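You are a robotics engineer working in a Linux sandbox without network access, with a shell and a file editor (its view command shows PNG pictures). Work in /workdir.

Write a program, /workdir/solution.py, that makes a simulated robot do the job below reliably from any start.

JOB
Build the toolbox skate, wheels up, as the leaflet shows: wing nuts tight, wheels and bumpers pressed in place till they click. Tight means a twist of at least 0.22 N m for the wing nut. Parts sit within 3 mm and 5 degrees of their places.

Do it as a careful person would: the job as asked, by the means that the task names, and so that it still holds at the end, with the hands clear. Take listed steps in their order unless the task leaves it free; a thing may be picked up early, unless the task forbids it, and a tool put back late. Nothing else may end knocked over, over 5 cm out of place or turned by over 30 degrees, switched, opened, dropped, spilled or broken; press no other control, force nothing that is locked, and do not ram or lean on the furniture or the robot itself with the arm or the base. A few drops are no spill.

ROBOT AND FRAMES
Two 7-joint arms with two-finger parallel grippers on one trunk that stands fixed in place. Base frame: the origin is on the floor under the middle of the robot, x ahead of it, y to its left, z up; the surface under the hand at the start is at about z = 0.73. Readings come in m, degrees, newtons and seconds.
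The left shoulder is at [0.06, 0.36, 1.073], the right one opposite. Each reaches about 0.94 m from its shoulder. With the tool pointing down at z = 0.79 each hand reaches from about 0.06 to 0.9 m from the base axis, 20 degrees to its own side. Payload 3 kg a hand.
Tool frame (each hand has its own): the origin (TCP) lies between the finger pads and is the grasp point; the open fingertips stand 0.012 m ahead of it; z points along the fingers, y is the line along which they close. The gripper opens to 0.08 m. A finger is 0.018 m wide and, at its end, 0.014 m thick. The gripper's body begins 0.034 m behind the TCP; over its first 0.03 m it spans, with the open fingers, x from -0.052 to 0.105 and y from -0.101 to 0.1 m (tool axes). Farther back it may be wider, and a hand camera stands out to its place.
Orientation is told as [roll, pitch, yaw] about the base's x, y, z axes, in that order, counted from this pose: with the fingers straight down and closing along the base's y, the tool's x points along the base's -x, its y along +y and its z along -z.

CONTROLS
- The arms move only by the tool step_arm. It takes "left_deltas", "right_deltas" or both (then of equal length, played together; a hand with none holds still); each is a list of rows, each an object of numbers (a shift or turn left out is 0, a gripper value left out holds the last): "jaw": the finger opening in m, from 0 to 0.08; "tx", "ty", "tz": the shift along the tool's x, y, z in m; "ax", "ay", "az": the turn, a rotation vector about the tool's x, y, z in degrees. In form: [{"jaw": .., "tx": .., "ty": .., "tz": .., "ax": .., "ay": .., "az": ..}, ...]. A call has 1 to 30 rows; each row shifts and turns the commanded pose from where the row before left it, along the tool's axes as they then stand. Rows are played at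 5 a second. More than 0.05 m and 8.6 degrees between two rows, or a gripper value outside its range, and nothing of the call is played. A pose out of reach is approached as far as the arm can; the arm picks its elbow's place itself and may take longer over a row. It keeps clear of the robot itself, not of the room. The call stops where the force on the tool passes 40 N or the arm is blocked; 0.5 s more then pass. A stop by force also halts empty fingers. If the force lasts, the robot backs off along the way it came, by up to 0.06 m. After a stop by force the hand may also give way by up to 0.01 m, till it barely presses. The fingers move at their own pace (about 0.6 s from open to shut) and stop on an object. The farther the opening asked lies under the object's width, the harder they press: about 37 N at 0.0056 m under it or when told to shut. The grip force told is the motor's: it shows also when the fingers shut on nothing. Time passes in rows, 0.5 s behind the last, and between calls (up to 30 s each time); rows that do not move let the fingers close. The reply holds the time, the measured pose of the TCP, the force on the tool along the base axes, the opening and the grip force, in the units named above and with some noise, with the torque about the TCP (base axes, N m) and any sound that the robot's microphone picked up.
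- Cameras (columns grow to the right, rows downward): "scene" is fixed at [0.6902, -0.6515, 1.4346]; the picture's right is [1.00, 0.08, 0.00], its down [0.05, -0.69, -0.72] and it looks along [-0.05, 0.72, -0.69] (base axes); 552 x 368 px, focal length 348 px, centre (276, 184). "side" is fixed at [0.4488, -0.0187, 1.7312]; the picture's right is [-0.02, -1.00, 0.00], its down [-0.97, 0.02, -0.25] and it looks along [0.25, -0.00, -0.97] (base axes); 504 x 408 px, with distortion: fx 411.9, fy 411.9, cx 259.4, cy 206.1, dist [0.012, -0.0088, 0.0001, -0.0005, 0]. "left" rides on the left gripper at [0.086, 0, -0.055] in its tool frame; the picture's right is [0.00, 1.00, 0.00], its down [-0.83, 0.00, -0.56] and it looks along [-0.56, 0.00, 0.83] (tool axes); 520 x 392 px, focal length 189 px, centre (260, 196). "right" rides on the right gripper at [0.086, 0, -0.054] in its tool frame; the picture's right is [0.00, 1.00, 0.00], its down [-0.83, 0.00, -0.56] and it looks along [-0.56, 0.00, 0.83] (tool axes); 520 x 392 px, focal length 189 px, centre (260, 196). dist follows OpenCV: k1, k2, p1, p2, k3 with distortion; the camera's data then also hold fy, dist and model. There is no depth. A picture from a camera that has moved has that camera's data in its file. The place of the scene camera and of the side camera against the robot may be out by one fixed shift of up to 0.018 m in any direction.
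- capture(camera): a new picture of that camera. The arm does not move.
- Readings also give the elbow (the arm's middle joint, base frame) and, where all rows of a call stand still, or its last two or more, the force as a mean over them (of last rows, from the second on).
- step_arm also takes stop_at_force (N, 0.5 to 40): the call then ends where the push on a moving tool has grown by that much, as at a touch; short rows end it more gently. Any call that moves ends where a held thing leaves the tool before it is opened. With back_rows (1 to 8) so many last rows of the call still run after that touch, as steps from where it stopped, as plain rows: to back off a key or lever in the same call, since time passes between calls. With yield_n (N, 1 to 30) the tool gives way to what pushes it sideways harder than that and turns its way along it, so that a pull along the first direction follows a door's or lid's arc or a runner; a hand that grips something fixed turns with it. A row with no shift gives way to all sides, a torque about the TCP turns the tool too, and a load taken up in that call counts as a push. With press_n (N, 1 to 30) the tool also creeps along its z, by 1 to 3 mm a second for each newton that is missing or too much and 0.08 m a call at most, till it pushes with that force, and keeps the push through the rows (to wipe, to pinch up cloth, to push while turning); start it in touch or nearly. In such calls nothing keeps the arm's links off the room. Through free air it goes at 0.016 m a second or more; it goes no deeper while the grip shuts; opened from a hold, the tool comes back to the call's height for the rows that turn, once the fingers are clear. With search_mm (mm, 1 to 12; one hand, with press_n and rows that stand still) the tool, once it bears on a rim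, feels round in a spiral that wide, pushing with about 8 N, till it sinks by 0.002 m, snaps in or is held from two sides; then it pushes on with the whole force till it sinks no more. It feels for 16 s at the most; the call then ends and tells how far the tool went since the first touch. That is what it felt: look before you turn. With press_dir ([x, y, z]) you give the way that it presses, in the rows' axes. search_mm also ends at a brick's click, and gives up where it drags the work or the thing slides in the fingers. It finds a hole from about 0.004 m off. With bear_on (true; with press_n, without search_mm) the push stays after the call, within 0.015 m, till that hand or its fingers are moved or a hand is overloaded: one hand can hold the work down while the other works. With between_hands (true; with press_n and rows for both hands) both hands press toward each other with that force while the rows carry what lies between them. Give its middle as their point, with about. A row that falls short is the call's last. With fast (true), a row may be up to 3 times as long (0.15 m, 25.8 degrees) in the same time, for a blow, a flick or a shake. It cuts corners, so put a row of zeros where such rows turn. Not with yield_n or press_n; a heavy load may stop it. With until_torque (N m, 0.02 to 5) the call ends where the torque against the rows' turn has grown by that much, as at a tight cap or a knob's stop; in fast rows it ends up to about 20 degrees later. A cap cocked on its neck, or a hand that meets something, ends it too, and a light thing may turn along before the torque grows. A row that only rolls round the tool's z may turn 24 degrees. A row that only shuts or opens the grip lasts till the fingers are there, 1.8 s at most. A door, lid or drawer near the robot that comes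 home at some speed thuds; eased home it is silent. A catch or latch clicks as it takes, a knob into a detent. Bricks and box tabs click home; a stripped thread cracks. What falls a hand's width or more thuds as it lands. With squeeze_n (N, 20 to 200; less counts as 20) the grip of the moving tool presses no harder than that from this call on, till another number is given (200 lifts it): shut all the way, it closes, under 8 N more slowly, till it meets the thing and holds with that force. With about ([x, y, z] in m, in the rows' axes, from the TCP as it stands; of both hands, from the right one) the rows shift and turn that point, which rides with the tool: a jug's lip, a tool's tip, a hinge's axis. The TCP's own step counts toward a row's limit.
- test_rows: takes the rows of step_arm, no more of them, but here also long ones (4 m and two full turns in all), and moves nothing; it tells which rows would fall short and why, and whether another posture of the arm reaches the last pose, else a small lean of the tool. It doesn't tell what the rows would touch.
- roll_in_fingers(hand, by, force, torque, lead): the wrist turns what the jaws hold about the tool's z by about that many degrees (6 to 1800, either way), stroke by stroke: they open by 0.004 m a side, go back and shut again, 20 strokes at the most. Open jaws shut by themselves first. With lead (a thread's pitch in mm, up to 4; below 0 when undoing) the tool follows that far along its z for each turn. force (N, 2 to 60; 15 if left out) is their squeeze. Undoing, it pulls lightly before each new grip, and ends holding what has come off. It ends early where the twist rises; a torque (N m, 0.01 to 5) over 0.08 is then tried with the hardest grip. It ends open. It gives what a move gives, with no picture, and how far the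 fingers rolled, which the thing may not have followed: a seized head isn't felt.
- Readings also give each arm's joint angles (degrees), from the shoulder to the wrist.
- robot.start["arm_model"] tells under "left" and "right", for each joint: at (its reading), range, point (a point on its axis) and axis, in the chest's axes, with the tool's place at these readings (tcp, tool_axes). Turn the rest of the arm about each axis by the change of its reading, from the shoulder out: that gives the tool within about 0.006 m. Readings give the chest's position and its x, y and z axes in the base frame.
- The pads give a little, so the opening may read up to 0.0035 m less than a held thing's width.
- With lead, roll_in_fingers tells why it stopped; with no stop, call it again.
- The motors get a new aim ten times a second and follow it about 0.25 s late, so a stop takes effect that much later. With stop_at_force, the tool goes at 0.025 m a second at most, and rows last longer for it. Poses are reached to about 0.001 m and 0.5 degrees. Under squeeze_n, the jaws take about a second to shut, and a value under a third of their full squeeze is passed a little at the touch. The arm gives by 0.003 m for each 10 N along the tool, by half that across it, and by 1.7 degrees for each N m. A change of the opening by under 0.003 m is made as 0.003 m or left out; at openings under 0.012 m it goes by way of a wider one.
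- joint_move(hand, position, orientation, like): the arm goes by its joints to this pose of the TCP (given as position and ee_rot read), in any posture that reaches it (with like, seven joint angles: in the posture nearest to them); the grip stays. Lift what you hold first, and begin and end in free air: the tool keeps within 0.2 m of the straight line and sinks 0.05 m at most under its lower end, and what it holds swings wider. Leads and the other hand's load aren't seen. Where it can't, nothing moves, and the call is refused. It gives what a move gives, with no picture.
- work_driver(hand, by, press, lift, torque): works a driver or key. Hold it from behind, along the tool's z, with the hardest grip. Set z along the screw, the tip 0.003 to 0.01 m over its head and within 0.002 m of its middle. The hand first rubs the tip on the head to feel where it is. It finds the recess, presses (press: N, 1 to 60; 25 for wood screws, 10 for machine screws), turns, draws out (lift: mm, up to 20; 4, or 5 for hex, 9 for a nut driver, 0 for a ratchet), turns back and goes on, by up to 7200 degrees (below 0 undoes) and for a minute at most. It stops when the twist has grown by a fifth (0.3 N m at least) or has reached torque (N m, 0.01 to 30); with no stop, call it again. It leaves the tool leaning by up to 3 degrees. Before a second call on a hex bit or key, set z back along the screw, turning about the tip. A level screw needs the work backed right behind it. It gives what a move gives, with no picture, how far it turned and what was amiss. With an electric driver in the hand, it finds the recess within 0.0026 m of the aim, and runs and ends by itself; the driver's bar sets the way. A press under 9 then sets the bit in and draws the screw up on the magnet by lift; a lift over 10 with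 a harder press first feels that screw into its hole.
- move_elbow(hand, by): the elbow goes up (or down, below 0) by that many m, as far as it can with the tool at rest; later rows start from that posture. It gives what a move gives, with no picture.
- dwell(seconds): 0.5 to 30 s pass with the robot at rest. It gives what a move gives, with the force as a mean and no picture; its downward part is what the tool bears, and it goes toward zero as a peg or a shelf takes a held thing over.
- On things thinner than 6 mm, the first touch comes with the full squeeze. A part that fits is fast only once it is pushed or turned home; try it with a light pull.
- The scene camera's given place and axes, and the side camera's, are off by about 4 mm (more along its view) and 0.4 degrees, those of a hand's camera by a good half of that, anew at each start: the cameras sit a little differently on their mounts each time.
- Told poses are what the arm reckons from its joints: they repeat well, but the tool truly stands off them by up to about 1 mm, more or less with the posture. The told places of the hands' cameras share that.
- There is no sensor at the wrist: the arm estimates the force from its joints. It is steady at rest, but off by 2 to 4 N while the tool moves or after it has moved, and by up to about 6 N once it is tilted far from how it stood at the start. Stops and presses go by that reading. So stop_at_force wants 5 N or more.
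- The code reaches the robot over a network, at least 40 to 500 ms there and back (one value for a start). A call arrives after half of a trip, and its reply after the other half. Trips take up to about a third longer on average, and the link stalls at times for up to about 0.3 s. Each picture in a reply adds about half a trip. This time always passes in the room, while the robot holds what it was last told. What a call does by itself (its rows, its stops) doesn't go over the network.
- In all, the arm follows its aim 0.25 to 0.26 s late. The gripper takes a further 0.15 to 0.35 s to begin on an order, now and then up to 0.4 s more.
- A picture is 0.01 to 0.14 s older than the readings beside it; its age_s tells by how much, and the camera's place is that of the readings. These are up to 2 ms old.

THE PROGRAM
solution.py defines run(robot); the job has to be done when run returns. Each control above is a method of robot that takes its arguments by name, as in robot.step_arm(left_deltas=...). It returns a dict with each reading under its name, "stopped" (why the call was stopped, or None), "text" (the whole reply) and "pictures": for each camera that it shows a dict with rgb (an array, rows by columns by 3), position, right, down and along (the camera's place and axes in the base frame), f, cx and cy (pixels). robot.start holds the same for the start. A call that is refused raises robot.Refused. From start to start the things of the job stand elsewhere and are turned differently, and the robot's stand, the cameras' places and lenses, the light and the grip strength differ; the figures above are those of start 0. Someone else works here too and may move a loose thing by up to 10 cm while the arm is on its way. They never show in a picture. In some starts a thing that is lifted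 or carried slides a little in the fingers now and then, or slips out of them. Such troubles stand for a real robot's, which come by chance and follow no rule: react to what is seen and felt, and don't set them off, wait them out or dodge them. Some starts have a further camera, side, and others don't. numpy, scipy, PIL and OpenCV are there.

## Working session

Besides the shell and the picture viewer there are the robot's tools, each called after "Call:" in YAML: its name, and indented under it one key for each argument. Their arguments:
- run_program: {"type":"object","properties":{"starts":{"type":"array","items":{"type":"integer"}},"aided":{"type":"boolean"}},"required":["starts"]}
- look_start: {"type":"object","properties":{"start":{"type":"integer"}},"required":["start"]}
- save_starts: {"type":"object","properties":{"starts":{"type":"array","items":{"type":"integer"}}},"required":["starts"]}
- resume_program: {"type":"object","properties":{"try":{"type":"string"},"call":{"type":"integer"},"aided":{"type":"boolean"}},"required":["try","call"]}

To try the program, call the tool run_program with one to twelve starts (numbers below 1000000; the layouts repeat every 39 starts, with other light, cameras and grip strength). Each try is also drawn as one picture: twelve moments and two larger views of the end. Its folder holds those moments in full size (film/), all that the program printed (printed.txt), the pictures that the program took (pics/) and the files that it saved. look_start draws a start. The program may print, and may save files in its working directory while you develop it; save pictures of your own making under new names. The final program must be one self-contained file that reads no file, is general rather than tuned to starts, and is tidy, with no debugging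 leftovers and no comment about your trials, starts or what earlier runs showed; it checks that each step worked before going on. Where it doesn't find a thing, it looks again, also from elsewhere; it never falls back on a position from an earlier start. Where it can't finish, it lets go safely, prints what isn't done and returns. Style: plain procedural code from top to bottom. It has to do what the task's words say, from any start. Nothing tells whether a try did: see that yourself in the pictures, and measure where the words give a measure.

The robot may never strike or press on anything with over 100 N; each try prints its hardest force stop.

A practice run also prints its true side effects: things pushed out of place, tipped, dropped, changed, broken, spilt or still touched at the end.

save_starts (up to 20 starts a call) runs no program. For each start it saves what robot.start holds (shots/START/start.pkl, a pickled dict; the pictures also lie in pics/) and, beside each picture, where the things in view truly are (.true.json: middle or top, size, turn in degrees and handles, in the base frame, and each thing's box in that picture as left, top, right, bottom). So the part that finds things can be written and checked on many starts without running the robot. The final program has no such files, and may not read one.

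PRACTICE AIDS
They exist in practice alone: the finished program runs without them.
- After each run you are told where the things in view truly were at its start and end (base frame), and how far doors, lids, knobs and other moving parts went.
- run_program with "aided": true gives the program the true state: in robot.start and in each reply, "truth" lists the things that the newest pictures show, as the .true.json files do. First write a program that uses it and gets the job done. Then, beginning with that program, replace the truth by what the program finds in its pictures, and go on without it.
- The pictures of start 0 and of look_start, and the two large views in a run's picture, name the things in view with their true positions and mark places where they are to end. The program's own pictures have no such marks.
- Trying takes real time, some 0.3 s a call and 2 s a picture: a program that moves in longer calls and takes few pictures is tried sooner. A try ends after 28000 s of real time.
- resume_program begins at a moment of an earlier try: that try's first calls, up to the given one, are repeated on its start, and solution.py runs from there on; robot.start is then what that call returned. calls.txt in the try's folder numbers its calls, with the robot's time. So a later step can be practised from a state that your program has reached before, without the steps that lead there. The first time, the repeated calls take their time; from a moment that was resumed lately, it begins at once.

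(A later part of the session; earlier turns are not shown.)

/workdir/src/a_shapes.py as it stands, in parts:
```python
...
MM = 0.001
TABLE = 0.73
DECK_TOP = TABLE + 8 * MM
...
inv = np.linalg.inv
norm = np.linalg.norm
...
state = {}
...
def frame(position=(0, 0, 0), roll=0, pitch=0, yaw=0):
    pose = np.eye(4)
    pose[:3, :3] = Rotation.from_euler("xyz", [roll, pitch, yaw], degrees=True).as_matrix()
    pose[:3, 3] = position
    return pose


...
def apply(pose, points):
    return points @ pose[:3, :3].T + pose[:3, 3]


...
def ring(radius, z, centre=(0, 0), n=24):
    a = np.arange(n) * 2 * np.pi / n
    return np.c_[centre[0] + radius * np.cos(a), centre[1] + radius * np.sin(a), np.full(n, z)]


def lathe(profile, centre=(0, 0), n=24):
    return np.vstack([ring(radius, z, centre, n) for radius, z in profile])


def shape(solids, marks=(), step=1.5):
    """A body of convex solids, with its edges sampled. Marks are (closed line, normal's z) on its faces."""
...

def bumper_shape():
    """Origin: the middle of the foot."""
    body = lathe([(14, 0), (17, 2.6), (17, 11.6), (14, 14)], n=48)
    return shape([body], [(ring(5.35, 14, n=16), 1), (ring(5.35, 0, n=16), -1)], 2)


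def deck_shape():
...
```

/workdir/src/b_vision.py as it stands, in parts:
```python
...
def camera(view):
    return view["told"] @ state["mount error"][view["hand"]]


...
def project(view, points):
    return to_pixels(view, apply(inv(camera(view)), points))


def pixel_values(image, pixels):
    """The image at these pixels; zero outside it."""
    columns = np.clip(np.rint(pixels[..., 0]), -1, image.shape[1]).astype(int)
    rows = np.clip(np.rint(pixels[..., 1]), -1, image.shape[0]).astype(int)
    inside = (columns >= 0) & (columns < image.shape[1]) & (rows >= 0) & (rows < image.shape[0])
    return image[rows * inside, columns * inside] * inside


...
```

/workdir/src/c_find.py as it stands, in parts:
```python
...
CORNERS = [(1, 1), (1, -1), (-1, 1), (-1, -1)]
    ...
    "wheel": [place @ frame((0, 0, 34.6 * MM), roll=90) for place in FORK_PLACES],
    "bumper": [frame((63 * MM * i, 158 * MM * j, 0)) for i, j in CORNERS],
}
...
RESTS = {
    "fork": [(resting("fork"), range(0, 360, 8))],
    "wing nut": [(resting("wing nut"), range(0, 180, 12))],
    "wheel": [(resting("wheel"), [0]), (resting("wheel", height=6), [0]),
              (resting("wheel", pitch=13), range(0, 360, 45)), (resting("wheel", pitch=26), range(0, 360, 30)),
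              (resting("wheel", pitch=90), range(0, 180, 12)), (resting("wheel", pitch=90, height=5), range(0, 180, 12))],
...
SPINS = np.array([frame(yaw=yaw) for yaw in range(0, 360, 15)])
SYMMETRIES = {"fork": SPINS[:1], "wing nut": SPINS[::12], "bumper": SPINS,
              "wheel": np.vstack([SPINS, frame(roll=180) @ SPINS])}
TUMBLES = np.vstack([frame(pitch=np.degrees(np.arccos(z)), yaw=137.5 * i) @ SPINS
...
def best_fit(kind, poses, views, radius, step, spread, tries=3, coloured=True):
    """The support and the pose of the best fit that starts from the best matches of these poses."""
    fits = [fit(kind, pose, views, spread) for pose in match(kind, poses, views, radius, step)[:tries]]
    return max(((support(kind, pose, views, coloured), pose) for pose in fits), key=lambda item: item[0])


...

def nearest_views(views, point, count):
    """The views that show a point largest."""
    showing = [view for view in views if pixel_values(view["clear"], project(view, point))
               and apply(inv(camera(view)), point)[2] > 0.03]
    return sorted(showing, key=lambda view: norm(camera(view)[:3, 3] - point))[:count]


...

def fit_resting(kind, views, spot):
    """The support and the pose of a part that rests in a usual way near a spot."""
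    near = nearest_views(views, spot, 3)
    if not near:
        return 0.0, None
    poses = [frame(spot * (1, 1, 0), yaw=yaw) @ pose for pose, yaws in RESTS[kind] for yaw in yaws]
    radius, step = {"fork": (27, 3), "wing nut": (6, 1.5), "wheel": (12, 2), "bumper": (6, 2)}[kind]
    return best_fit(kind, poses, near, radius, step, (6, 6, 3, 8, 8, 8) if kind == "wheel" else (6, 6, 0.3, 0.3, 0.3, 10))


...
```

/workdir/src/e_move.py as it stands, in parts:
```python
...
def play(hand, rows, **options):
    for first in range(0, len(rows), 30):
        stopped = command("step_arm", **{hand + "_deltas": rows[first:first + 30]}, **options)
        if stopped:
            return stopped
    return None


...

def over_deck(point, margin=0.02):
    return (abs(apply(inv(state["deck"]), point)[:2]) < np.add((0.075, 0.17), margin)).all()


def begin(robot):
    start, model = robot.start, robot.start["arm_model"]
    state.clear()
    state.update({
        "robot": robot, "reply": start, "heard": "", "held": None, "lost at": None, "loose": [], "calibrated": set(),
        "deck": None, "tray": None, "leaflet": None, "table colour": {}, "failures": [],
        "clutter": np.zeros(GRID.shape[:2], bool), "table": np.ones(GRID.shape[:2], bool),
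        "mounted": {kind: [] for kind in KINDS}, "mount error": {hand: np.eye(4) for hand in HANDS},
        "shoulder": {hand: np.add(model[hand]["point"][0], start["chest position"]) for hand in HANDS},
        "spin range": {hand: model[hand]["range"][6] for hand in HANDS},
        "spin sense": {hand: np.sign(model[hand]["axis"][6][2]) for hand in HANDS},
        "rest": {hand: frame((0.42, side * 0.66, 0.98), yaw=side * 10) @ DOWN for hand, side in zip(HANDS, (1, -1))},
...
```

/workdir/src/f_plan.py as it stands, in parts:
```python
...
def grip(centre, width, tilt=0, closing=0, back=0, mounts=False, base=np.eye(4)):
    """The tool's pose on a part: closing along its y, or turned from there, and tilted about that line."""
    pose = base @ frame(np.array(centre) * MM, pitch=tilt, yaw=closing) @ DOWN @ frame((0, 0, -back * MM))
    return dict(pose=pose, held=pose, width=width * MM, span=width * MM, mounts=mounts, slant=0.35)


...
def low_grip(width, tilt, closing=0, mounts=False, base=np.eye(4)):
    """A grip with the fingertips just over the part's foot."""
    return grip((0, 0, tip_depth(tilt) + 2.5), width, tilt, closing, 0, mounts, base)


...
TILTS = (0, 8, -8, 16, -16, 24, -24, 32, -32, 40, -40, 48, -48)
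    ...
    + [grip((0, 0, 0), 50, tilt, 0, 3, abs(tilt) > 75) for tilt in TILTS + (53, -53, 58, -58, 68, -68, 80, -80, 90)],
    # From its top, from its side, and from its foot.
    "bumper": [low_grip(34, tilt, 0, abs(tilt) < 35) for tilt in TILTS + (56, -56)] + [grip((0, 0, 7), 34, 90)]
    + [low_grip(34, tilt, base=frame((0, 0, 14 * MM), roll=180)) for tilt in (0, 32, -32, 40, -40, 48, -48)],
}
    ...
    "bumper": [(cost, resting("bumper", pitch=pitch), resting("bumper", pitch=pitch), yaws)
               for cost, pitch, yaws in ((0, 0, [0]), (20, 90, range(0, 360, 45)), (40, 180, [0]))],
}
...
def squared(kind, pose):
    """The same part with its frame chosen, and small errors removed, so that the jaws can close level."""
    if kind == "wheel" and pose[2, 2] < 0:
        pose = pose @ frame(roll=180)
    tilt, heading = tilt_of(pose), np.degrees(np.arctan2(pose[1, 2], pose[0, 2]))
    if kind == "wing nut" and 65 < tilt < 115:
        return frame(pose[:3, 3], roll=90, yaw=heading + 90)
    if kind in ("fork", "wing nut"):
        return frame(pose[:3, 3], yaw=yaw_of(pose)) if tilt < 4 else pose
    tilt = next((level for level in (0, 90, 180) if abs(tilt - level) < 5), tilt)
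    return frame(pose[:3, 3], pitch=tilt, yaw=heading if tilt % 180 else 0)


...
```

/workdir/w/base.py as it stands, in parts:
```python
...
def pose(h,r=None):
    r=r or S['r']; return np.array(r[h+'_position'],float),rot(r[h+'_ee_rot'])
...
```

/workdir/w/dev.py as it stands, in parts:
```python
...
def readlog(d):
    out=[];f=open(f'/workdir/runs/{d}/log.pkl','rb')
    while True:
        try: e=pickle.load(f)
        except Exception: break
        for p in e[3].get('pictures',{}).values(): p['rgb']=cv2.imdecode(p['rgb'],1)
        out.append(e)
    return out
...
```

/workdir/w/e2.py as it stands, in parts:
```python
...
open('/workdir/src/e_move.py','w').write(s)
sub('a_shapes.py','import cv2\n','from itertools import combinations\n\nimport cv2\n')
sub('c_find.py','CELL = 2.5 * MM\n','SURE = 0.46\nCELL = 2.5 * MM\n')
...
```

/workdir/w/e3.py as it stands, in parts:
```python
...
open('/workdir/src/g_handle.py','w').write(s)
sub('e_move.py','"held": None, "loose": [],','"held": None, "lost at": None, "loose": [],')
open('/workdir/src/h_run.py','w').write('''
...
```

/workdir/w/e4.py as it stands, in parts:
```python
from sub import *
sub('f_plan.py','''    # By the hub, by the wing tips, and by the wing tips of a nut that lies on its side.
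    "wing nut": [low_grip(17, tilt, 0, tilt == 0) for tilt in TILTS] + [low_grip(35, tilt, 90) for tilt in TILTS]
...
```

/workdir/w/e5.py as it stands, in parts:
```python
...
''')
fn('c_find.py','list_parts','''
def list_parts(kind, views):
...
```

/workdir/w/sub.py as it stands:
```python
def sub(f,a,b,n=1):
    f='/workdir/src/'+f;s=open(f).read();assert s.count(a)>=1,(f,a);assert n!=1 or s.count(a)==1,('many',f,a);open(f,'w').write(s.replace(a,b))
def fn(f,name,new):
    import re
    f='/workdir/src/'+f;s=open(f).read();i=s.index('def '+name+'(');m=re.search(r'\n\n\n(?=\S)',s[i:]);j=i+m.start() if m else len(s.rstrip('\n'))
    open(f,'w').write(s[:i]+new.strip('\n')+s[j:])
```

```bash
cd /workdir; cat w/dev.py; cat w/lg.py; cat w/t8.py; ls; ls tries 2>/dev/null | head -30
```

```text
import glob,pickle,json,time,sys,os
os.environ['OMP_NUM_THREADS']='1';os.environ['OPENBLAS_NUM_THREADS']='1'
exec(''.join(open(f).read() for f in sorted(glob.glob('/workdir/src/[a-y]_*.py'))))
cv2.setNumThreads(1)
np.set_printoptions(suppress=True,linewidth=170,precision=4)
NAME={'fork':'wheel fork','wing nut':'wing nut','wheel':'skate wheel','bumper':'corner bumper'}
def tool_of(r,h): return frame(r[h+"_position"],*r[h+"_ee_rot"])@DOWN
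def init(d):
    state.clear();state.update({'mount':{h:inv(tool_of(d,h))@told_camera(d['pictures'][h]) for h in HANDS},'mount error':{h:np.eye(4) for h in HANDS},'calibrated':set(),'table colour':{},'mounted':{k:[] for k in KINDS},'leaflet':None,'tray':None})
def truth(s):
    out=[]
    for f in glob.glob(f'/workdir/shots/{s%39}/pics/*.true.json'):
        for t in json.load(open(f))['things']:
            if not any(o['centre']==t['centre'] for o in out): out.append(t)
    return out
def draw(view,rgb,things,sc=2):
    im=cv2.resize(rgb,None,fx=sc,fy=sc,interpolation=cv2.INTER_CUBIC)
    m=cv2.resize(view['clear'].astype(np.uint8),None,fx=sc,fy=sc,interpolation=0);im[cv2.Canny(m*255,50,100)>0]=(255,0,255)
    for k,p in things:
        for a in (outline(view,k,p)[1]+.5)*sc-.5:
            if abs(a).max()<1e4: cv2.circle(im,(int(round(a[0])),int(round(a[1]))),1 if sc>2 else 0,(0,255,0) if k!='bumper' else (0,0,255),-1)
    return im
def sheet(ims,cols,f='m.png'):
    ims=list(ims)
    while len(ims)%cols: ims.append(ims[0]*0)
    cv2.imwrite('/workdir/w/'+f,np.vstack([np.hstack(ims[i:i+cols]) for i in range(0,len(ims),cols)])[...,::-1])
class FakeRobot:
    def __init__(s,d): s.start=d
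def shot(s): return pickle.load(open(f'/workdir/shots/{s}/start.pkl','rb'))
def readlog(d):
    out=[];f=open(f'/workdir/runs/{d}/log.pkl','rb')
    while True:
        try: e=pickle.load(f)
        except Exception: break
        for p in e[3].get('pictures',{}).values(): p['rgb']=cv2.imdecode(p['rgb'],1)
        out.append(e)
    return out
def survey_views(d,n=8):
    L=readlog(d);vs=begin(FakeRobot(L[0][3]))
    for v in vs: v['rgb']=L[0][3]['pictures'][v['hand']]['rgb']
    state['deck']=find_deck(vs)
    for e in [e for e in L if e[1]=='capture'][:n]:
        h=e[2]['camera'];vs.append(make_view(e[3]['pictures'][h],h,.08));vs[-1]['rgb']=e[3]['pictures'][h]['rgb']
    for h in HANDS[::-1]:
        own=[v for v in vs if v['hand']==h];calibrate(own);learn_table_colour(own)
    for v in vs: add_colours(v)
    return vs,L
def compare(k,parts,tr):
    T=[t for t in tr if t['name']==NAME[k]];o=[]
    for sc,P in parts:
        m=middle_of(k,P);t=min(T,key=lambda t:norm(m-t['centre']));e=(m-t['centre'])*1000
        a={'fork':(yaw_of(P)-t['yaw']-90+180)%360-180,'wing nut':(yaw_of(P)-t['yaw']+90)%180-90,'bumper':0,'wheel':np.degrees(np.arccos(abs(P[2,2])))-abs(90-t['tilt'])}[k]
        o.append('%.2f'%sc+('(%.0f %.0f %.0f %.0f°)'%(*e,a) if norm(e)<15 else '[x %.2f %.2f]'%tuple(m[:2])))
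    return ' '.join(o)
import zlib
def load_state(L,n):
    e=[e for e in L if e[1]=='note' and e[0]<=n][-1];st=pickle.loads(zlib.decompress(e[2]))
    begin(FakeRobot(L[0][3]));state.update(st);state['reply']=[e for e in L if e[0]<=n and 'left_position' in e[3]][-1][3]
def view_at(L,n):
    e=[e for e in L if e[0]==n and e[1]=='capture'][0];h=e[2]['camera'];r=[x for x in L if x[0]<n and 'left_position' in x[3]][-1][3]
    v=make_view(e[3]['pictures'][h],h,r[h+'_gripper_width']);v['rgb']=e[3]['pictures'][h]['rgb']
    if h in state['table colour']: add_colours(v)
    return v
def crop(v,things,point,half=60,sc=3,colour=None):
    im=draw(v,v['rgb'],things,sc) if things is not None else cv2.resize(v['rgb'],None,fx=sc,fy=sc,interpolation=cv2.INTER_CUBIC)
    if colour: im[cv2.Canny(cv2.resize(v['colour'][colour].astype(np.uint8)*255,None,fx=sc,fy=sc,interpolation=0),50,100)>0]=(255,0,0)
    c=np.clip(project(v,np.array(point)),0,(519,391)).astype(int)*sc;im=cv2.copyMakeBorder(im,*[half*sc]*4,0)
    return im[c[1]:c[1]+2*half*sc,c[0]:c[0]+2*half*sc]
def saved_views(d):
    s=int(d.split('start')[1])%39;L=readlog(d);begin(FakeRobot(L[0][3]));st=pickle.load(open(f'st{s}.pkl','rb'));state.update(st);vs=[]
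    for h in HANDS:
        vs.append(make_view(L[0][3]['pictures'][h],h,.08));vs[-1]['rgb']=L[0][3]['pictures'][h]['rgb'];add_colours(vs[-1])
    return vs+[view_at(L,e[0]) for e in L if e[1]=='capture' and e[0]<=21][:8],truth(s)
exec(open('dev.py').read())
run=sys.argv[1];a,b=int(sys.argv[2]),int(sys.argv[3])
L=readlog(run)
for n,name,k,r in L:
    if not a<=n<=b or name in('note',): continue
    if name=='capture': print(n,'capture',k['camera'],r.get('time_s'));continue
    if name=='start': continue
    h='left' if ('left_deltas' in k or k.get('hand')=='left') else 'right'
    rows=k.get(h+'_deltas',[])
    o={x:y for x,y in k.items() if 'deltas' not in x}
    j=[round(x['jaw'],4) for x in rows if 'jaw' in x]
    print(n,'%.1f'%r['time_s'],name[:4],h[0],len(rows),j or '',o or '',np.array(r[h+'_position']),np.round(r[h+'_ee_rot']),'F',np.round(r[h+'_force']),'T',np.round(r[h+'_torque'],2),'w',r[h+'_gripper_width'],r[h+'_finger_force'],'J',np.round(r[h+'_joint angles']).astype(int) if len(sys.argv)>4 else '',(r['stopped'] or '')[:90],r.get('heard') or '')
exec(open('dev.py').read())
FX={**pickle.load(open('fixed0.pkl','rb')),**pickle.load(open('fixed1.pkl','rb'))}
def true_pose(k,t,tray):
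    c=np.array(t['centre'])
    if k=='fork': return frame((c[0],c[1],TABLE),yaw=t['yaw']+90)@frame((.026,0,0))
    if k=='wheel':
        if t['tilt']<20: return frame(c,pitch=90,yaw=t['yaw'])
        return frame(c,pitch=90-t['tilt'],yaw=t['yaw'])
    return frame((c[0],c[1],TABLE),yaw=t['yaw'])
def setup(s):
    begin(FakeRobot(shot(s)));D,T,_=FX[s];state['reply']=dict(state['reply'])
    if s==3: T=D@frame((.160,.015,-.008),yaw=-10.1)
    state.update(deck=D,tray=T,leaflet=D@frame((.222 if s==5 else .236,0,-.002),pitch=-60))
    d=GRID-D[:2,3];state['table']=(d[...,0]>-.35)&(d[...,0]<.4)&(d[...,1]<.44)&(d[...,1]>-.75)
    for k in KINDS:
        for t in truth(s):
            if t['name']==NAME[k]: state['loose'].append(dict(kind=k,pose=true_pose(k,t,T),score=.8,failures=0))
    state['clutter']=state['table']&(d[...,1]<-.47)&(d[...,0]>-.1)
def put(h,P):
    e=Rotation.from_matrix((P@inv(DOWN))[:3,:3]).as_euler('xyz',degrees=True)
    state['reply'][h+'_position']=P[:3,3];state['reply'][h+'_ee_rot']=e;state['reply'][h+'_joint angles']=[0]*6+[posture(h,P[None])[3][0]]
def way(h,goal,op,held=None):
    o=HANDS[h=='left'];r=''
    for hh,g,bx in ((o,state['rest'][o],hand_boxes(.05)),(h,goal,hand_boxes(op,held))):
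        if distance(tool(hh),g)>.001:
            try: W=plan_way(hh,tool(hh),g,bx,make_room(things_about()),held is not None and hh==h)
            except Failed:
                r+='!way'+('P' if hh==o else '')
            put(hh,g)
    return r
if __name__=='__main__':
  for s in map(int,sys.argv[1:]):
    setup(s);t0=time.time();out=[]
    for k in KINDS:
        o=[]
        for it in range(14):
            if len(state['mounted'][k])==4: break
            p=plan_next(k)
            if p is None: o.append('NONE'+str([q['pose'][:3,3].round(3).tolist() for q in state['loose'] if q['kind']==k]));state['loose']=[q for q in state['loose'] if q['kind']!=k];state['mounted'][k]=[0,1,2,3];break
            if p['grip'] is None:
                o.append('drag%.0f/%.0f'%(norm(p['shift'])*1000,180-tilt_of(p['touch']))+way(p['hand'],raised(p['touch'],.05),0));p['part']['pose']=shifted(p['part']['pose'],p['shift']);continue
            h=p['hand'];w=way(h,raised(p['take'][1],.05),p['take'][2]);put(h,p['take'][1])
            state['loose']=[q for q in state['loose'] if q is not p['part']]
            held=dict(kind=k,grip=GRIPS[k][p['grip']]['held'])
            w+=way(h,raised(p['put'][1],.04 if k=='wheel' and p['place'] is not None else .025 if p['place'] is not None else .015),GRIPS[k][p['grip']]['width'],held)
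            if p['place'] is None: p['part']['pose']=p['rest'];state['loose'].append(p['part']);put(h,p['put'][1])
            else: state['mounted'][k].append(p['place']);put(h,raised(p['put'][1],.045))
            o.append(h[0].upper()+(str(p['place']) if p['place'] is not None else '_' if k!='wheel' or abs(p['rest'][2,2])>.5 else '^')+('(%.0f)'%max(p['take'][0],p['put'][0]) if max(p['take'][0],p['put'][0])>3.5 else '')+w)
        out.append(' '.join(o))
    print(s,' | '.join(out),'%.0fs'%(time.time()-t0),flush=True)
__pycache__
pics
runs
shots
solution.py
src
start0
w
```

```bash
cd /workdir; ls runs; cat runs/011*start5/notes.txt | grep -v stroke | cut -c1-190 | tail -130
```

```text
003_start0
004_start0
005_start0
006_start0
007_start0
008_start0
009_start21
009_start3
009_start31
009_start5
010_start0
011_start2
011_start5
012_start53
012_start55
012_start56
012_start57
012_start58
012_start63
012_start77
013_start42
013_start62
013_start66
013_start74
300 827s refind wheel 0.60 [-3.2 0.8 0.2] 1.67
303 834s grip wheel 48.20 44.30 [-0.4 0.6 -0.5]
305 838s in hand wheel 0.46 [-2.2 0.2 -0.1 -0.0 -0.2 -0.0] 0.81 [2.7 0.2 -5.3 0.0 -2.4 -0.0]
305 838s deck [0.9 0.3] [-0.7 -2.3 0.0]
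307 840s in hand wheel 0.81 [0.1 0.0 -0.0 0.0 -0.0 -0.0] 0.81 [0.1 0.0 -0.1 0.0 -0.1 -0.1]
307 840s deck [0.9 0.3] [-0.5 -2.4 0.1]
308 844s wheel over 1.38
309 846s press 22 1.88 snap [-0.7 -1.2 0.7]
311 848s deck [0.9 0.4] [-0.8 -2.2 0.1]
311 848s seat wheel 0.68 [-0.1 0.5 1.0] 1.41
311 848s PLAN wheel left 1 22 1.59 [0.737 0.074 0.756]
313 854s refind wheel 0.62 [-3.2 2.5 0.1] 2.29
316 861s grip wheel 48.20 43.70 [0.1 -0.6 -0.2]
318 865s in hand wheel 0.48 [-1.2 0.4 -0.1 0.0 -0.1 0.0] 0.79 [3.8 0.2 -5.5 0.0 -2.0 -0.0]
318 865s deck [0.9 0.3] [-0.7 -2.1 0.1]
320 867s in hand wheel 0.81 [0.1 0.0 -0.0 0.0 0.0 -0.0] 0.82 [-0.0 0.0 0.0 0.0 0.1 -0.1]
320 867s deck [0.9 0.3] [-0.8 -2.2 0.1]
321 871s wheel over 1.43
322 873s press 22 1.93 snap [-1.1 1.2 0.6]
324 876s deck [0.9 0.3] [-0.9 -2.1 0.2]
324 876s seat wheel 0.70 [-0.3 -0.6 1.1] 0.98
324 876s PLAN wheel left None 14 9.08 [0.747 0.271 0.751]
326 892s refind wheel 0.89 [-0.7 -0.2 0.2] 8.13
328 898s grip wheel 48.40 43.80 [0.3 0.3 0.7]
330 910s elbow 40.28 [13.7 57.8 44.7 94.3 -39.3 85.9 -164.7]
331 911s elbow 9.73 [40.2 45.8 12.1 96.5 -14.4 76.3 -180.0] [-0.4 -0.5 -2.3]
332 911s in hand wheel 0.82 [-0.5 0.3 -0.2 -0.0 -0.1 -0.0] 0.82 [-0.4 0.3 -0.2 -0.0 -0.2 -0.0]
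334 915s set down wheel 0.83
335 918s PLAN wheel left 3 22 2.09 [0.410 -0.038 0.755]
337 925s refind wheel 0.93 [-3.2 -3.1 -0.3] 4.48
340 932s grip wheel 48.40 43.80 [0.7 0.7 0.0]
342 937s in hand wheel 0.62 [0.8 0.2 -0.5 0.0 0.2 0.0] 0.81 [0.6 0.2 -0.8 0.0 4.0 0.1]
342 937s deck [0.9 0.3] [-1.1 -2.6 0.2]
344 938s in hand wheel 0.77 [0.1 0.0 -0.1 0.0 -0.1 0.0] 0.78 [0.1 0.1 -0.1 0.0 -0.3 0.0]
344 938s deck [0.9 0.3] [-1.2 -2.4 0.1]
345 942s wheel over 1.32
346 945s press 22 1.82 snap [1.8 -0.4 1.3]
348 947s deck [0.9 0.3] [-1.0 -2.6 0.1]
348 947s seat wheel 0.67 [-0.4 -0.2 1.0] 0.25
348 947s PLAN wheel left None 9 11.83 [0.736 -0.074 0.757]
350 963s elbow -50.17 [64.3 72.5 -44.4 65.1 15.1 43.0 69.6]
351 965s elbow -14.53 [45.9 63.1 -13.8 64.5 -25.9 44.7 87.8] [-0.3 -0.0 1.1]
352 965s refind wheel 0.86 [-2.3 -0.5 0.3] 3.28
354 971s grip wheel 48.20 43.70 [-0.2 0.1 -0.1]
357 979s in hand wheel 0.87 [-0.2 0.2 0.1 -0.1 -0.1 0.1] 0.87 [-0.3 0.2 0.2 -0.2 -0.2 0.1]
359 983s set down wheel 0.20
360 985s PLAN wheel left 2 21 2.17 [0.410 0.020 0.755]
362 988s refind wheel 0.91 [1.8 -0.9 -0.2] 4.44
364 994s grip wheel 48.20 43.90 [-0.5 -0.0 -0.3]
366 998s in hand wheel 0.49 [0.8 0.3 -0.0 0.0 0.2 -0.0] 0.86 [1.3 0.3 -1.3 0.0 4.5 -0.1]
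366 998s deck [0.8 0.4] [0.3 -2.0 -0.1]
368 1000s in hand wheel 0.84 [0.1 0.0 -0.1 0.0 -0.2 -0.1] 0.85 [0.1 0.0 -0.1 0.0 -0.3 -0.1]
368 1000s deck [0.8 0.4] [-0.2 -2.1 -0.0]
369 1003s wheel over 12.33
372 1005s in hand wheel 0.85 [0.1 0.0 0.1 0.0 0.6 -0.0] 0.85 [-0.0 0.0 0.2 0.0 1.3 -0.1]
372 1005s deck [0.8 0.4] [-1.3 -2.4 0.3]
375 1012s wheel over 1.20
376 1014s press 22 1.50 snap [1.4 -0.2 -0.1]
378 1016s deck [0.7 0.5] [0.3 -2.1 -0.3]
378 1016s seat wheel 0.74 [-1.3 0.3 2.5] 0.94
378 1016s PLAN bumper left 0 1 0.50 [0.387 -0.215 0.737]
380 1024s refind bumper 0.61 [-1.5 -0.0 0.0] 7.86
382 1029s grip bumper 32.50 37.50 [0.4 -0.2 0.0]
383 1030s FAILED stopped in row 1 (left hand): the held thing left the tool; the comman
385 1037s in hand bumper 0.50 [0.1 0.2 0.0 0.0 -0.0 0.0] 0.81 [-7.9 0.3 4.8 0.0 0.1 0.0]
387 1042s set down bumper -5.16
388 1044s PLAN bumper left 0 1 0.42 [0.410 0.020 0.737]
390 1050s refind bumper 0.68 [-6.9 3.5 0.0] 3.99
393 1056s grip bumper 31.60 37.00 [-0.5 0.2 -1.1]
394 1057s FAILED stopped in row 1 (left hand): the held thing left the tool; the comman
396 1062s in hand bumper 0.47 [-1.9 0.1 -0.2 0.0 -0.0 0.0] 0.84 [-8.3 0.2 3.3 -0.0 -0.0 -0.0]
398 1067s set down bumper -5.05
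399 1069s PLAN bumper left 0 1 0.87 [0.556 -0.246 0.737]
400 1079s elbow 37.48 [28.9 67.5 36.0 64.8 -45.1 53.0 -139.4]
401 1081s elbow 1.37 [50.2 60.4 1.3 67.2 -5.3 45.1 -155.4] [1.4 -0.3 -0.7]
402 1081s refind bumper 0.70 [-3.6 1.0 -0.0] 4.31
405 1087s grip bumper 32.50 3.20 [0.6 -0.2 -0.2]
407 1098s elbow -31.94 [52.4 48.2 -40.2 108.0 57.8 44.2 66.7]
408 1100s elbow -6.69 [23.6 38.4 -8.9 111.2 26.5 31.0 84.0] [-1.4 -0.2 -0.4]
409 1100s in hand bumper 0.47 [-0.2 0.2 0.0 0.0 -0.0 0.0] 0.76 [-2.3 0.1 2.4 -0.0 0.8 -0.0]
409 1100s deck [0.9 0.2] [-0.8 -2.3 -0.1]
411 1101s in hand bumper 0.73 [0.0 0.0 -0.0 -0.0 0.0 -0.0] 0.73 [-0.1 0.0 0.0 -0.0 0.0 -0.0]
411 1101s deck [0.9 0.2] [-0.6 -2.2 -0.0]
413 1106s bumper over 0.49
415 1110s press 22 0.19  [2.8 -1.1 1.3]
416 1113s press 31 -1.11  [1.1 -0.5 3.0]
418 1116s deck [1.0 0.2] [-0.4 -3.1 0.5]
418 1116s seat bumper 0.50 [-0.1 2.0 2.1] 0.16
418 1116s PLAN bumper right 1 1 1.89 [0.622 -0.222 0.737]
419 1124s unwind [-8.4 -7.4 -31.6 140.6 -5.0 45.8 -26.2]
420 1126s unwound [-35.3 -6.1 -4.6 140.3 -0.3 45.8 -29.6]
422 1130s refind bumper 0.64 [-0.1 -0.3 0.0] 11.76
424 1135s grip bumper 31.90 8.30 [-0.2 -0.0 -0.4]
426 1139s in hand bumper 0.53 [-0.6 -0.6 -0.0 0.0 -0.1 0.0] 0.61 [-6.9 -0.7 3.1 -0.0 -0.1 -0.0]
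426 1139s deck [0.9 0.2] [0.8 -1.8 0.1]
428 1141s in hand bumper 0.57 [0.1 -0.1 -0.0 -0.0 -0.0 -0.0] 0.63 [-1.3 -0.1 0.9 -0.0 -4.5 -0.0]
428 1141s deck [0.9 0.2] [0.7 -1.8 0.1]
431 1147s bumper over 7.58
432 1164s search [4.0 -4.3 -3.0] 31] chest axes: [[1.0, 0.0, 0.0001], [0.0, 1.0, 0.0], [-0.0001, 0.0, 1
434 1167s press 22 -4.62 snap [-0.4 -0.5 3.8]
436 1170s deck [0.9 0.2] [0.9 -1.9 0.1]
436 1170s seat bumper 0.75 [-0.0 0.0 0.4] 0.60
436 1170s PLAN bumper right 2 2 3.03 [0.846 -0.267 0.737]
438 1178s refind bumper 0.64 [0.5 -1.0 0.0] 4.05
441 1184s grip bumper 33.00 4.00 [-0.5 0.5 -0.5]
444 1195s in hand bumper 0.41 [-1.8 -0.4 -0.2 0.0 -0.3 -0.0] 0.78 [-6.0 -0.7 1.8 0.0 0.4 -0.0]
444 1195s deck [0.8 0.4] [0.7 -1.8 -0.2]
446 1197s in hand bumper 0.78 [-0.3 -0.0 0.2 0.0 -0.0 -0.0] 0.78 [-1.1 -0.1 0.7 0.0 -0.4 -0.0]
446 1197s deck [0.8 0.4] [0.5 -1.6 -0.3]
449 1203s bumper over -0.59
451 1207s press 22 -0.69  [0.8 1.0 -0.4]
452 1210s press 31 -0.89  [0.5 1.2 0.5]
454 1212s deck [0.8 0.4] [1.0 0.7 -0.0]
454 1212s seat bumper 0.52 [0.4 -0.7 1.2] 0.16
454 1212s PLAN bumper left 3 3 4.22 [0.410 0.020 0.737]
455 1221s unwind [7.1 -8.1 -46.8 140.1 -7.7 45.8 -24.2]
456 1223s unwound [-37.6 -6.1 -2.2 140.4 -0.5 45.6 -29.5]
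458 1228s refind bumper 0.71 [-6.4 3.0 0.0] 7.97
461 1234s grip bumper 33.30 4.70 [0.3 0.6 -0.3]
462 1238s elbow 27.15 [25.2 56.0 29.8 82.2 -39.4 65.2 -21.2]
463 1240s elbow 10.79 [38.4 51.7 11.9 83.3 -23.1 60.0 -28.8] [0.0 0.0 0.1]
464 1240s in hand bumper 0.65 [-2.4 0.3 -0.0 -0.0 0.1 -0.0] 0.76 [-2.8 0.3 0.8 -0.0 2.3 -0.0]
464 1240s deck [1.0 0.2] [-0.2 -2.2 0.6]
466 1244s bumper over 1.86
468 1248s press 22 1.26  [1.8 -1.4 -0.8]
469 1251s press 31 0.46  [2.2 -1.4 -1.5]
471 1253s deck [1.0 0.2] [-0.4 -1.8 0.4]
471 1253s seat bumper 0.38 [-0.0 -0.4 0.4] 0.10
472 1259s unwind [-12.6 -6.9 -27.1 140.2 -4.5 46.2 -26.5]
473 1261s unwound [-38.6 -6.1 -1.1 140.3 -0.4 45.9 -29.6]
```

```bash
cd /workdir; cat runs/011*start5/notes.txt | cut -c1-130 | head -150 | sed -n '1,14p;28,92p'; cd w; python3 lg.py 011_start5 112 128 | cut -c1-230
```

```text
1 5s unwind [-14.1 -6.9 -25.6 140.4 -4.3 45.8 -26.7]
2 6s unwound [-38.9 -6.2 -0.8 140.6 -0.3 45.4 -29.6]
19 40s PLAN fork right 2 0 1.22 [0.385 0.130 0.752]
20 64s unwind [-107.4 -15.9 67.2 139.6 19.7 48.3 -44.3]
21 67s unwound [-39.9 -6.2 0.1 140.5 0.1 45.7 -29.9]
22 72s elbow -27.01 [17.9 41.1 36.7 113.1 -38.7 39.0 82.3]
23 74s elbow -6.09 [45.0 33.6 9.1 115.1 -9.4 32.2 63.6] [-0.8 -0.7 -2.9]
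24 74s refind fork 0.83 [2.2 1.0 -0.1] 0.34
27 80s grip fork 36.10 44.40 [0.3 0.4 -0.3]
29 84s in hand fork 0.86 [0.5 -0.7 -0.7 -0.1 -0.0 0.1] 0.88 [0.6 -0.7 -0.8 -0.1 0.1 0.1]
29 84s deck [0.9 0.4] [1.4 0.5 -0.1]
31 89s fork over 0.95
33 91s deck [0.9 0.5] [1.2 0.4 0.0]
33 91s seat fork 0.80 [-0.4 0.1 0.9] 0.47
53 141s fork over 1.00
55 143s deck [0.9 0.4] [0.0 0.1 0.2]
55 143s seat fork 0.81 [-0.7 -0.4 1.2] 0.42
55 143s PLAN fork left 1 2 2.75 [0.833 0.424 0.752]
57 150s refind fork 0.59 [-0.9 -1.3 0.1] 0.16
60 156s grip fork 36.10 44.10 [-0.0 -0.3 -0.8]
63 165s in hand fork 0.34 [0.2 0.2 -1.1 -0.0 -0.4 -0.0] 0.36 [0.7 0.2 -1.7 -0.1 0.3 -0.1]
63 165s deck [1.0 0.3] [-0.2 0.2 0.8]
65 170s fork over -0.70
67 172s deck [0.9 0.4] [-0.4 -0.1 0.7]
67 172s seat fork 0.74 [-0.1 -0.3 1.3] 0.31
67 172s PLAN wing nut right 1 0 2.34 [0.713 -0.236 0.739]
70 184s refind wing nut 0.00 [-4.6 -8.9 -0.0] 13.50
70 184s FAILED the wing nut is not where it was seen
74 191s spot wing nut [0.723 -0.305 0.739] 0.69
74 191s PLAN wing nut right 1 0 1.79 [0.722 -0.306 0.739]
76 198s refind wing nut 0.82 [0.2 0.1 0.0] 0.54
78 202s grip wing nut 16.00 43.80 [0.0 0.1 0.0]
79 208s elbow -25.36 [5.7 50.2 28.5 95.7 -33.3 42.5 -114.5]
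80 209s elbow -11.73 [18.7 46.4 13.5 96.4 -16.2 39.2 -124.3] [-0.3 0.6 -0.5]
81 209s in hand wing nut 0.76 [-0.7 -0.6 -0.3 -0.0 -0.1 0.3] 0.79 [0.5 -0.6 -1.2 -0.0 0.7 0.2]
81 209s deck [0.8 0.5] [0.3 0.0 -0.1]
83 213s nut over 8.67
84 218s nut turned None 8.07 [-2.1 -2.1 4.0]
85 220s nut pulled 0.10 [5.2 1.0 -11.4]
88 229s stroke 0 7.38 -0.10 -0.14 14.60 [4.8 -2.8 0.6] None
90 236s stroke 1 6.75 -0.04 0.10 14.60 [6.1 -2.5 0.4] None
92 245s stroke 2 6.13 -0.20 -0.17 14.60 [4.3 -1.4 0.3] None
94 252s stroke 3 5.50 0.04 -0.19 14.60 [5.8 -0.8 0.4] None
96 260s stroke 4 4.88 -0.06 -0.12 14.60 [6.5 -1.2 -0.7] None
98 269s stroke 5 4.25 -0.24 -0.13 14.60 [-1.1 -0.4 0.7] stopped in row 8 (right hand): the torque grew by the amount asked; th
99 270s tight 0.28 160.20
100 272s tight 0.11 151.20
101 274s tight 0.10 142.40
102 275s tight 0.12 133.30
103 277s tight 0.25 124.40
104 278s tight 0.30 115.10
106 285s stroke 6 3.63 0.06 -0.11 14.60 [-4.1 -0.7 0.4] None
108 291s stroke 7 3.00 -0.24 -0.12 14.60 [-1.5 0.4 -1.6] stopped in row 4 (right hand): the torque grew by the amount asked; th
109 293s tight 0.20 -83.80
110 294s tight 0.29 -92.40
111 296s tight 0.45 -101.80
112 298s tight 0.20 -110.60
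113 299s tight 0.29 -119.80
114 301s tight 0.39 -128.70
115 302s stroke 8 3.00 0.15 -0.03 14.60 [-4.9 1.4 2.3] None
117 310s stroke 9 2.38 -0.12 -0.13 14.60 [-2.5 3.1 0.6] None
119 320s stroke 10 1.75 0.13 0.00 14.60 [0.6 0.9 1.5] None
121 327s stroke 11 1.13 -0.13 0.10 14.60 [1.5 0.1 1.7] stopped in row 5 (right hand): the torque grew by the amount asked; th
122 329s tight 0.20 -64.20
123 330s tight 0.15 -73.20
124 332s tight 0.29 -82.00
125 333s tight 0.13 -91.20
126 335s tight 0.06 -100.10
127 336s tight 0.14 -108.90
128 339s stroke 12 1.13 0.01 0.23 14.60 [-3.3 1.0 0.7] None
130 347s stroke 13 0.50 -0.12 0.09 14.60 [0.6 1.1 1.2] stopped in row 7 (right hand): the torque grew by the amount asked; th
131 348s tight 0.50 -91.40
133 351s deck [0.9 0.4] [1.0 -0.6 -0.2]
133 351s seat wing nut 0.00 [-1.4 -0.8 -1.9] 1.34
133 351s PLAN wing nut right 0 0 2.34 [0.753 -0.355 0.739]
135 357s refind wing nut 0.81 [-0.0 -0.3 0.0] 0.50
138 362s grip wing nut 16.00 44.20 [0.6 0.6 0.4]
141 370s in hand wing nut 0.74 [0.1 -0.6 -0.2 -0.0 -0.0 0.5] 0.75 [0.8 -0.6 -0.7 -0.0 0.3 0.5]
141 370s deck [0.8 0.4] [0.3 0.8 -0.4]
112 297.6 step r 4   [ 0.6359 -0.0153  0.7628] [ 0.  0. 69.] F [-1. -2.  1.] T [-0.28 -0.01 -0.04] w 0.0146 44.2 J   
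113 299.2 step r 4   [ 0.6359 -0.0153  0.7628] [ 0.  0. 60.] F [1. 1. 0.] T [-0.19  0.26  0.05] w 0.0146 44.1 J   
114 300.8 step r 4   [ 0.6358 -0.0153  0.7628] [ 0.  0. 51.] F [-3.  0.  0.] T [-0.11  0.15  0.15] w 0.0146 43.3 J   
115 302.1 step r 3  {'until_torque': 0.35} [ 0.6358 -0.0148  0.7626] [  0.   0. -16.] F [-5.  1.  2.] T [-0.3   0.06 -0.03] w 0.0146 43.6 J   
116 307.0 step r 11 [0.042, 0]  [ 0.6364 -0.0152  0.7626] [  0.  -0. 165.] F [-1.  1.  2.] T [-0.07 -0.09 -0.12] w 0.0146 43.6 J   
117 310.2 step r 8  {'until_torque': 0.35} [ 0.6359 -0.0149  0.7619] [  0.   0. -15.] F [-2.  3.  1.] T [-0.28  0.08 -0.13] w 0.0146 43.7 J   
118 315.2 step r 11 [0.042, 0]  [ 0.6364 -0.015   0.7619] [  0.  -0. 165.] F [ 2. -1.  1.] T [-0.15  0.36  0.13] w 0.0146 44.6 J   
119 319.9 step r 16  {'until_torque': 0.35} [ 0.636  -0.0149  0.7613] [  0.   0. -15.] F [1. 1. 2.] T [-0.22  0.17  0.  ] w 0.0146 44.3 J   
120 325.4 step r 11 [0.042, 0]  [ 0.6369 -0.0152  0.7626] [  0.  -0. 165.] F [-2.  0.  3.] T [-0.07  0.03 -0.13] w 0.0146 44.2 J   
121 327.1 step r 16  {'until_torque': 0.35} [ 0.6366 -0.0156  0.7624] [  0.  -0. 125.] F [2. 0. 2.] T [-0.4   0.17  0.1 ] w 0.0146 43.8 J  stopped in row 5 (right hand): the torque grew by the amount asked; the commanded pose is  
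122 328.7 step r 4   [ 0.6365 -0.0156  0.7624] [  0.  -0. 116.] F [-0.  2.  2.] T [-0.35  0.02  0.07] w 0.0146 44.4 J   
123 330.2 step r 4   [ 0.6365 -0.0157  0.7623] [  0.  -0. 107.] F [0. 1. 0.] T [-0.12  0.14  0.02] w 0.0146 44.2 J   
124 331.8 step r 4   [ 0.6364 -0.0157  0.7623] [ 0. -0. 98.] F [-0.  2.  0.] T [-0.18  0.06  0.16] w 0.0146 44.2 J   
125 333.4 step r 4   [ 0.6362 -0.0157  0.7624] [ 0. -0. 89.] F [ 2.  1. -1.] T [-0.13  0.26  0.  ] w 0.0146 44.0 J   
126 334.9 step r 4   [ 0.6361 -0.0157  0.7623] [ 0. -0. 80.] F [-0.  0. -0.] T [-0.11 -0.08 -0.07] w 0.0146 43.6 J   
127 336.5 step r 4   [ 0.636  -0.0157  0.7623] [ 0. -0. 71.] F [-4.  0.  0.] T [-0.16 -0.08  0.01] w 0.0146 44.5 J   
128 338.9 step r 8  {'until_torque': 0.35} [ 0.6357 -0.0148  0.7619] [  0.   0. -16.] F [-3.  1.  1.] T [-0.31  0.05  0.23] w 0.0146 44.2 J   
```

```bash
cd /workdir/w; cat > t14.py <<'E'
exec(open('dev.py').read())
import collections
c=collections.Counter();st=collections.Counter()
for d in ['010_start0','011_start5','011_start2','008_start0','007_start0']:
    try: L=readlog(d)
    except Exception as e: print(d,e);continue
    for n,name,k,r in L:
        if r.get('heard'): c[str(r['heard'])]+=1
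        if r.get('stopped'):
            import re
            st[re.sub(r'[\d.]+','N',r['stopped'])[:260]]+=1
print(c)
for k,v in st.items(): print(v,k)
L=readlog('011_start5')
tz=[(r['left_torque'][2] if 'left_deltas' in k else r['right_torque'][2]) for n,name,k,r in L if name=='step_arm']
print(np.percentile(tz,[0,1,5,25,50,75,95,99,100]))
print(np.sort(tz)[-12:])
print([ (n,round(r['left_torque'][2] if 'left_deltas' in k else r['right_torque'][2],2)) for n,name,k,r in L if name=='step_arm' and abs(r['left_torque'][2] if 'left_deltas' in k else r['right_torque'][2])>.26])
E
python3 t14.py; grep -n "tight\|stroke" ../runs/011_start5/notes.txt | cut -c1-80 | awk 'NR>34' | grep -B3 -A0 "tight 0\.[4-9]\|tight 1"
```

```text
008_start0 [Errno 2] No such file or directory: '/workdir/runs/008_start0/log.pkl'
007_start0 [Errno 2] No such file or directory: '/workdir/runs/007_start0/log.pkl'
Counter({'snap': 5})
11 stopped in row N (left hand): the held thing left the tool; the commanded pose is now the measured one
1 stopped in row N (right hand): the held thing left the tool; the commanded pose is now the measured one
13 stopped in row N (right hand): the force on the tool changed by as much as was asked; the commanded pose now lies on the row's line, as far along as the tool got
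20 stopped in row N (left hand): the force on the tool changed by as much as was asked; the commanded pose now lies on the row's line, as far along as the tool got
10 stopped in row N (right hand): the torque grew by the amount asked; the commanded pose is now the measured one
2 stopped in row N (right hand): it sank and bears again, or is held from two sides; the commanded pose is now the measured one
[-0.37   -0.2838 -0.2    -0.11   -0.03    0.06    0.2     0.2819  0.48  ]
[0.23 0.23 0.25 0.25 0.25 0.26 0.26 0.28 0.29 0.38 0.44 0.48]
[(35, 0.29), (131, 0.38), (169, -0.31), (186, 0.44), (220, -0.28), (241, 0.48), (253, -0.35), (254, -0.37), (294, 0.28), (325, -0.28), (360, -0.3)]
117:181 485s stroke 9 1.75 -0.05 0.05 16.00 [3.1 0.2 -0.5] None
118:183 494s stroke 10 1.13 -0.05 -0.15 16.00 [-2.2 -1.3 3.0] None
119:185 501s stroke 11 0.50 -0.15 -0.05 15.40 [1.6 1.1 1.5] stopped in row 5 (ri
120:186 503s tight 0.59 -72.30
--
152:238 655s stroke 12 0.18 -0.11 -0.18 15.10 [-2.2 0.2 -0.6] stopped in row 6 (
153:239 657s tight 0.08 -62.70
154:240 658s tight 0.25 -71.50
155:241 660s tight 0.59 -80.20
--
181:289 802s stroke 10 1.13 -0.23 -0.01 14.60 [0.4 1.3 1.0] stopped in row 15 (r
182:290 804s tight 0.18 158.10
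183:291 805s tight 0.20 149.00
184:292 807s tight 0.43 140.30
185:293 808s tight 0.29 131.20
186:294 810s tight 0.51 122.40
```

```bash
cd /workdir/src; cp -r /workdir/src /workdir/w/src_before_ctx; PYTHONPATH=/workdir/w python3 - <<'E'
from sub import *
fn('a_shapes.py','bumper_shape','''
def bumper_shape():
    """Origin: the middle; either face may be up."""
    body = lathe([(14, -7), (17, -4.5), (17, 4.5), (14, 7)], n=48)
    return shape([body], [(ring(5.35, 7 * k, n=16), k) for k in (1, -1)], 2)
''')
sub('c_find.py','"bumper": [frame((63 * MM * i, 158 * MM * j, 0)) for i, j in CORNERS]','"bumper": [frame((63 * MM * i, 158 * MM * j, 7 * MM)) for i, j in CORNERS]')
sub('c_find.py','''SYMMETRIES = {"fork": SPINS[:1], "wing nut": SPINS[::12], "bumper": SPINS,
              "wheel": np.vstack([SPINS, frame(roll=180) @ SPINS])}''','''ROUND = np.vstack([SPINS, frame(roll=180) @ SPINS])
SYMMETRIES = {"fork": SPINS[:1], "wing nut": SPINS[::12], "wheel": ROUND, "bumper": ROUND}''')
fn('c_find.py','nearest_views','''
def behind_leaflet(view, point):
    if state["leaflet"] is None:
        return False
    eye, point = apply(inv(state["leaflet"]), np.array([camera(view)[:3, 3], point]))
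    x, y, _ = eye + (point - eye) * eye[2] / (eye[2] - point[2] + 1e-9)
    return eye[2] * point[2] < 0 and -0.01 < x < 0.31 and abs(y) < 0.22


def nearest_views(views, point, count):
    """The views that show a point largest."""
    showing = [view for view in views if pixel_values(view["clear"], project(view, point))
               and apply(inv(camera(view)), point)[2] > 0.03 and not behind_leaflet(view, point)]
    return sorted(showing, key=lambda view: norm(camera(view)[:3, 3] - point))[:count]
''')
fn('c_find.py','fit_resting','''
def over_deck(point, margin=0.02):
    return (abs(apply(inv(state["deck"]), point)[:2]) < np.add((0.075, 0.17), margin)).all()


def fit_resting(kind, views, spot):
    """The support and the pose of a part that rests in a usual way near a spot."""
    near = nearest_views(views, spot, 3)
    if not near:
        return 0.0, None
    floor = (spot[0], spot[1], (DECK_TOP - TABLE) * over_deck(spot, 0))
    poses = [frame(floor, yaw=yaw) @ pose for pose, yaws in RESTS[kind] for yaw in yaws]
    radius, step, tries = {"fork": (27, 3, 3), "wing nut": (6, 1.5, 3), "wheel": (20, 2, 5), "bumper": (6, 2, 1)}[kind]
    return best_fit(kind, poses, near, radius, step, (6, 6, 3, 8, 8, 8) if kind == "wheel" else (6, 6, 0, 0, 0, 10), tries)
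''')
sub('e_move.py','''def over_deck(point, margin=0.02):
    return (abs(apply(inv(state["deck"]), point)[:2]) < np.add((0.075, 0.17), margin)).all()


''','')
sub('f_plan.py','''    # From its top, from its side, and from its foot.
    "bumper": [low_grip(34, tilt, 0, abs(tilt) < 35) for tilt in TILTS + (56, -56)] + [grip((0, 0, 7), 34, 90)]
    + [low_grip(34, tilt, base=frame((0, 0, 14 * MM), roll=180)) for tilt in (0, 32, -32, 40, -40, 48, -48)],''',
'''    # Across the rim, from a face and from the side.
    "bumper": [low_grip(34, tilt, 0, abs(tilt) < 35, frame((0, 0, -7 * MM))) for tilt in TILTS + (56, -56)]
    + [grip((0, 0, 0), 34, 90)],''')
sub('f_plan.py','((0, 0, [0]), (20, 90, range(0, 360, 45)), (40, 180, [0]))]','((0, 0, [0]), (20, 90, range(0, 180, 45)))]')
sub('f_plan.py','''    if kind == "wheel" and pose[2, 2] < 0:''','''    if kind in ("wheel", "bumper") and pose[2, 2] < 0:''')
sub('f_plan.py','''    tilt = next((level for level in (0, 90, 180) if abs(tilt - level) < 5), tilt)
    return frame(pose[:3, 3], pitch=tilt, yaw=heading if tilt % 180 else 0)''','''    tilt = next((level for level in (0, 90) if abs(tilt - level) < 5), tilt)
    return frame(pose[:3, 3], pitch=tilt, yaw=heading if tilt else 0)''')
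E
grep -n "0.3, 0.3, 0.3" *.py
```

```text
g_handle.py:29:    score, pose = best_fit(kind, turned, [view], 8, 1, (4, 4, 0.3, 0.3, 0.3, 6) if level else (4, 4, 0.7, 4, 4, 5), 2)
```

```bash
cd /workdir/src; PYTHONPATH=/workdir/w python3 - <<'E'
from sub import *
sub('c_find.py','''    return best_fit(kind, poses, near, radius, step, (6, 6, 3, 8, 8, 8) if kind == "wheel" else (6, 6, 0, 0, 0, 10), tries)''','''    spread = (6, 6, 3, 8, 8, 8) if kind == "wheel" else (6, 6, 0.3, 0.3, 0.3, 10)
    return best_fit(kind, poses, near, radius, step, spread, tries)''')
E
cd ../w; sed -i "s/    return frame((c\[0\],c\[1\],TABLE),yaw=t\['yaw'\])/    return frame((c[0],c[1],TABLE+.007*(k=='bumper')),yaw=t['yaw'])/" t8.py
(python3 t8.py $(seq 0 19) > t8a.txt 2>&1 &) ; python3 t8.py $(seq 20 38) > t8b.txt 2>&1; sleep 20; cat t8a.txt t8b.txt | cut -c1-260
```

```text
Still running in the background as job /tmp/bash_jobs.1000/c8b013b88291 (pid 20238).
```

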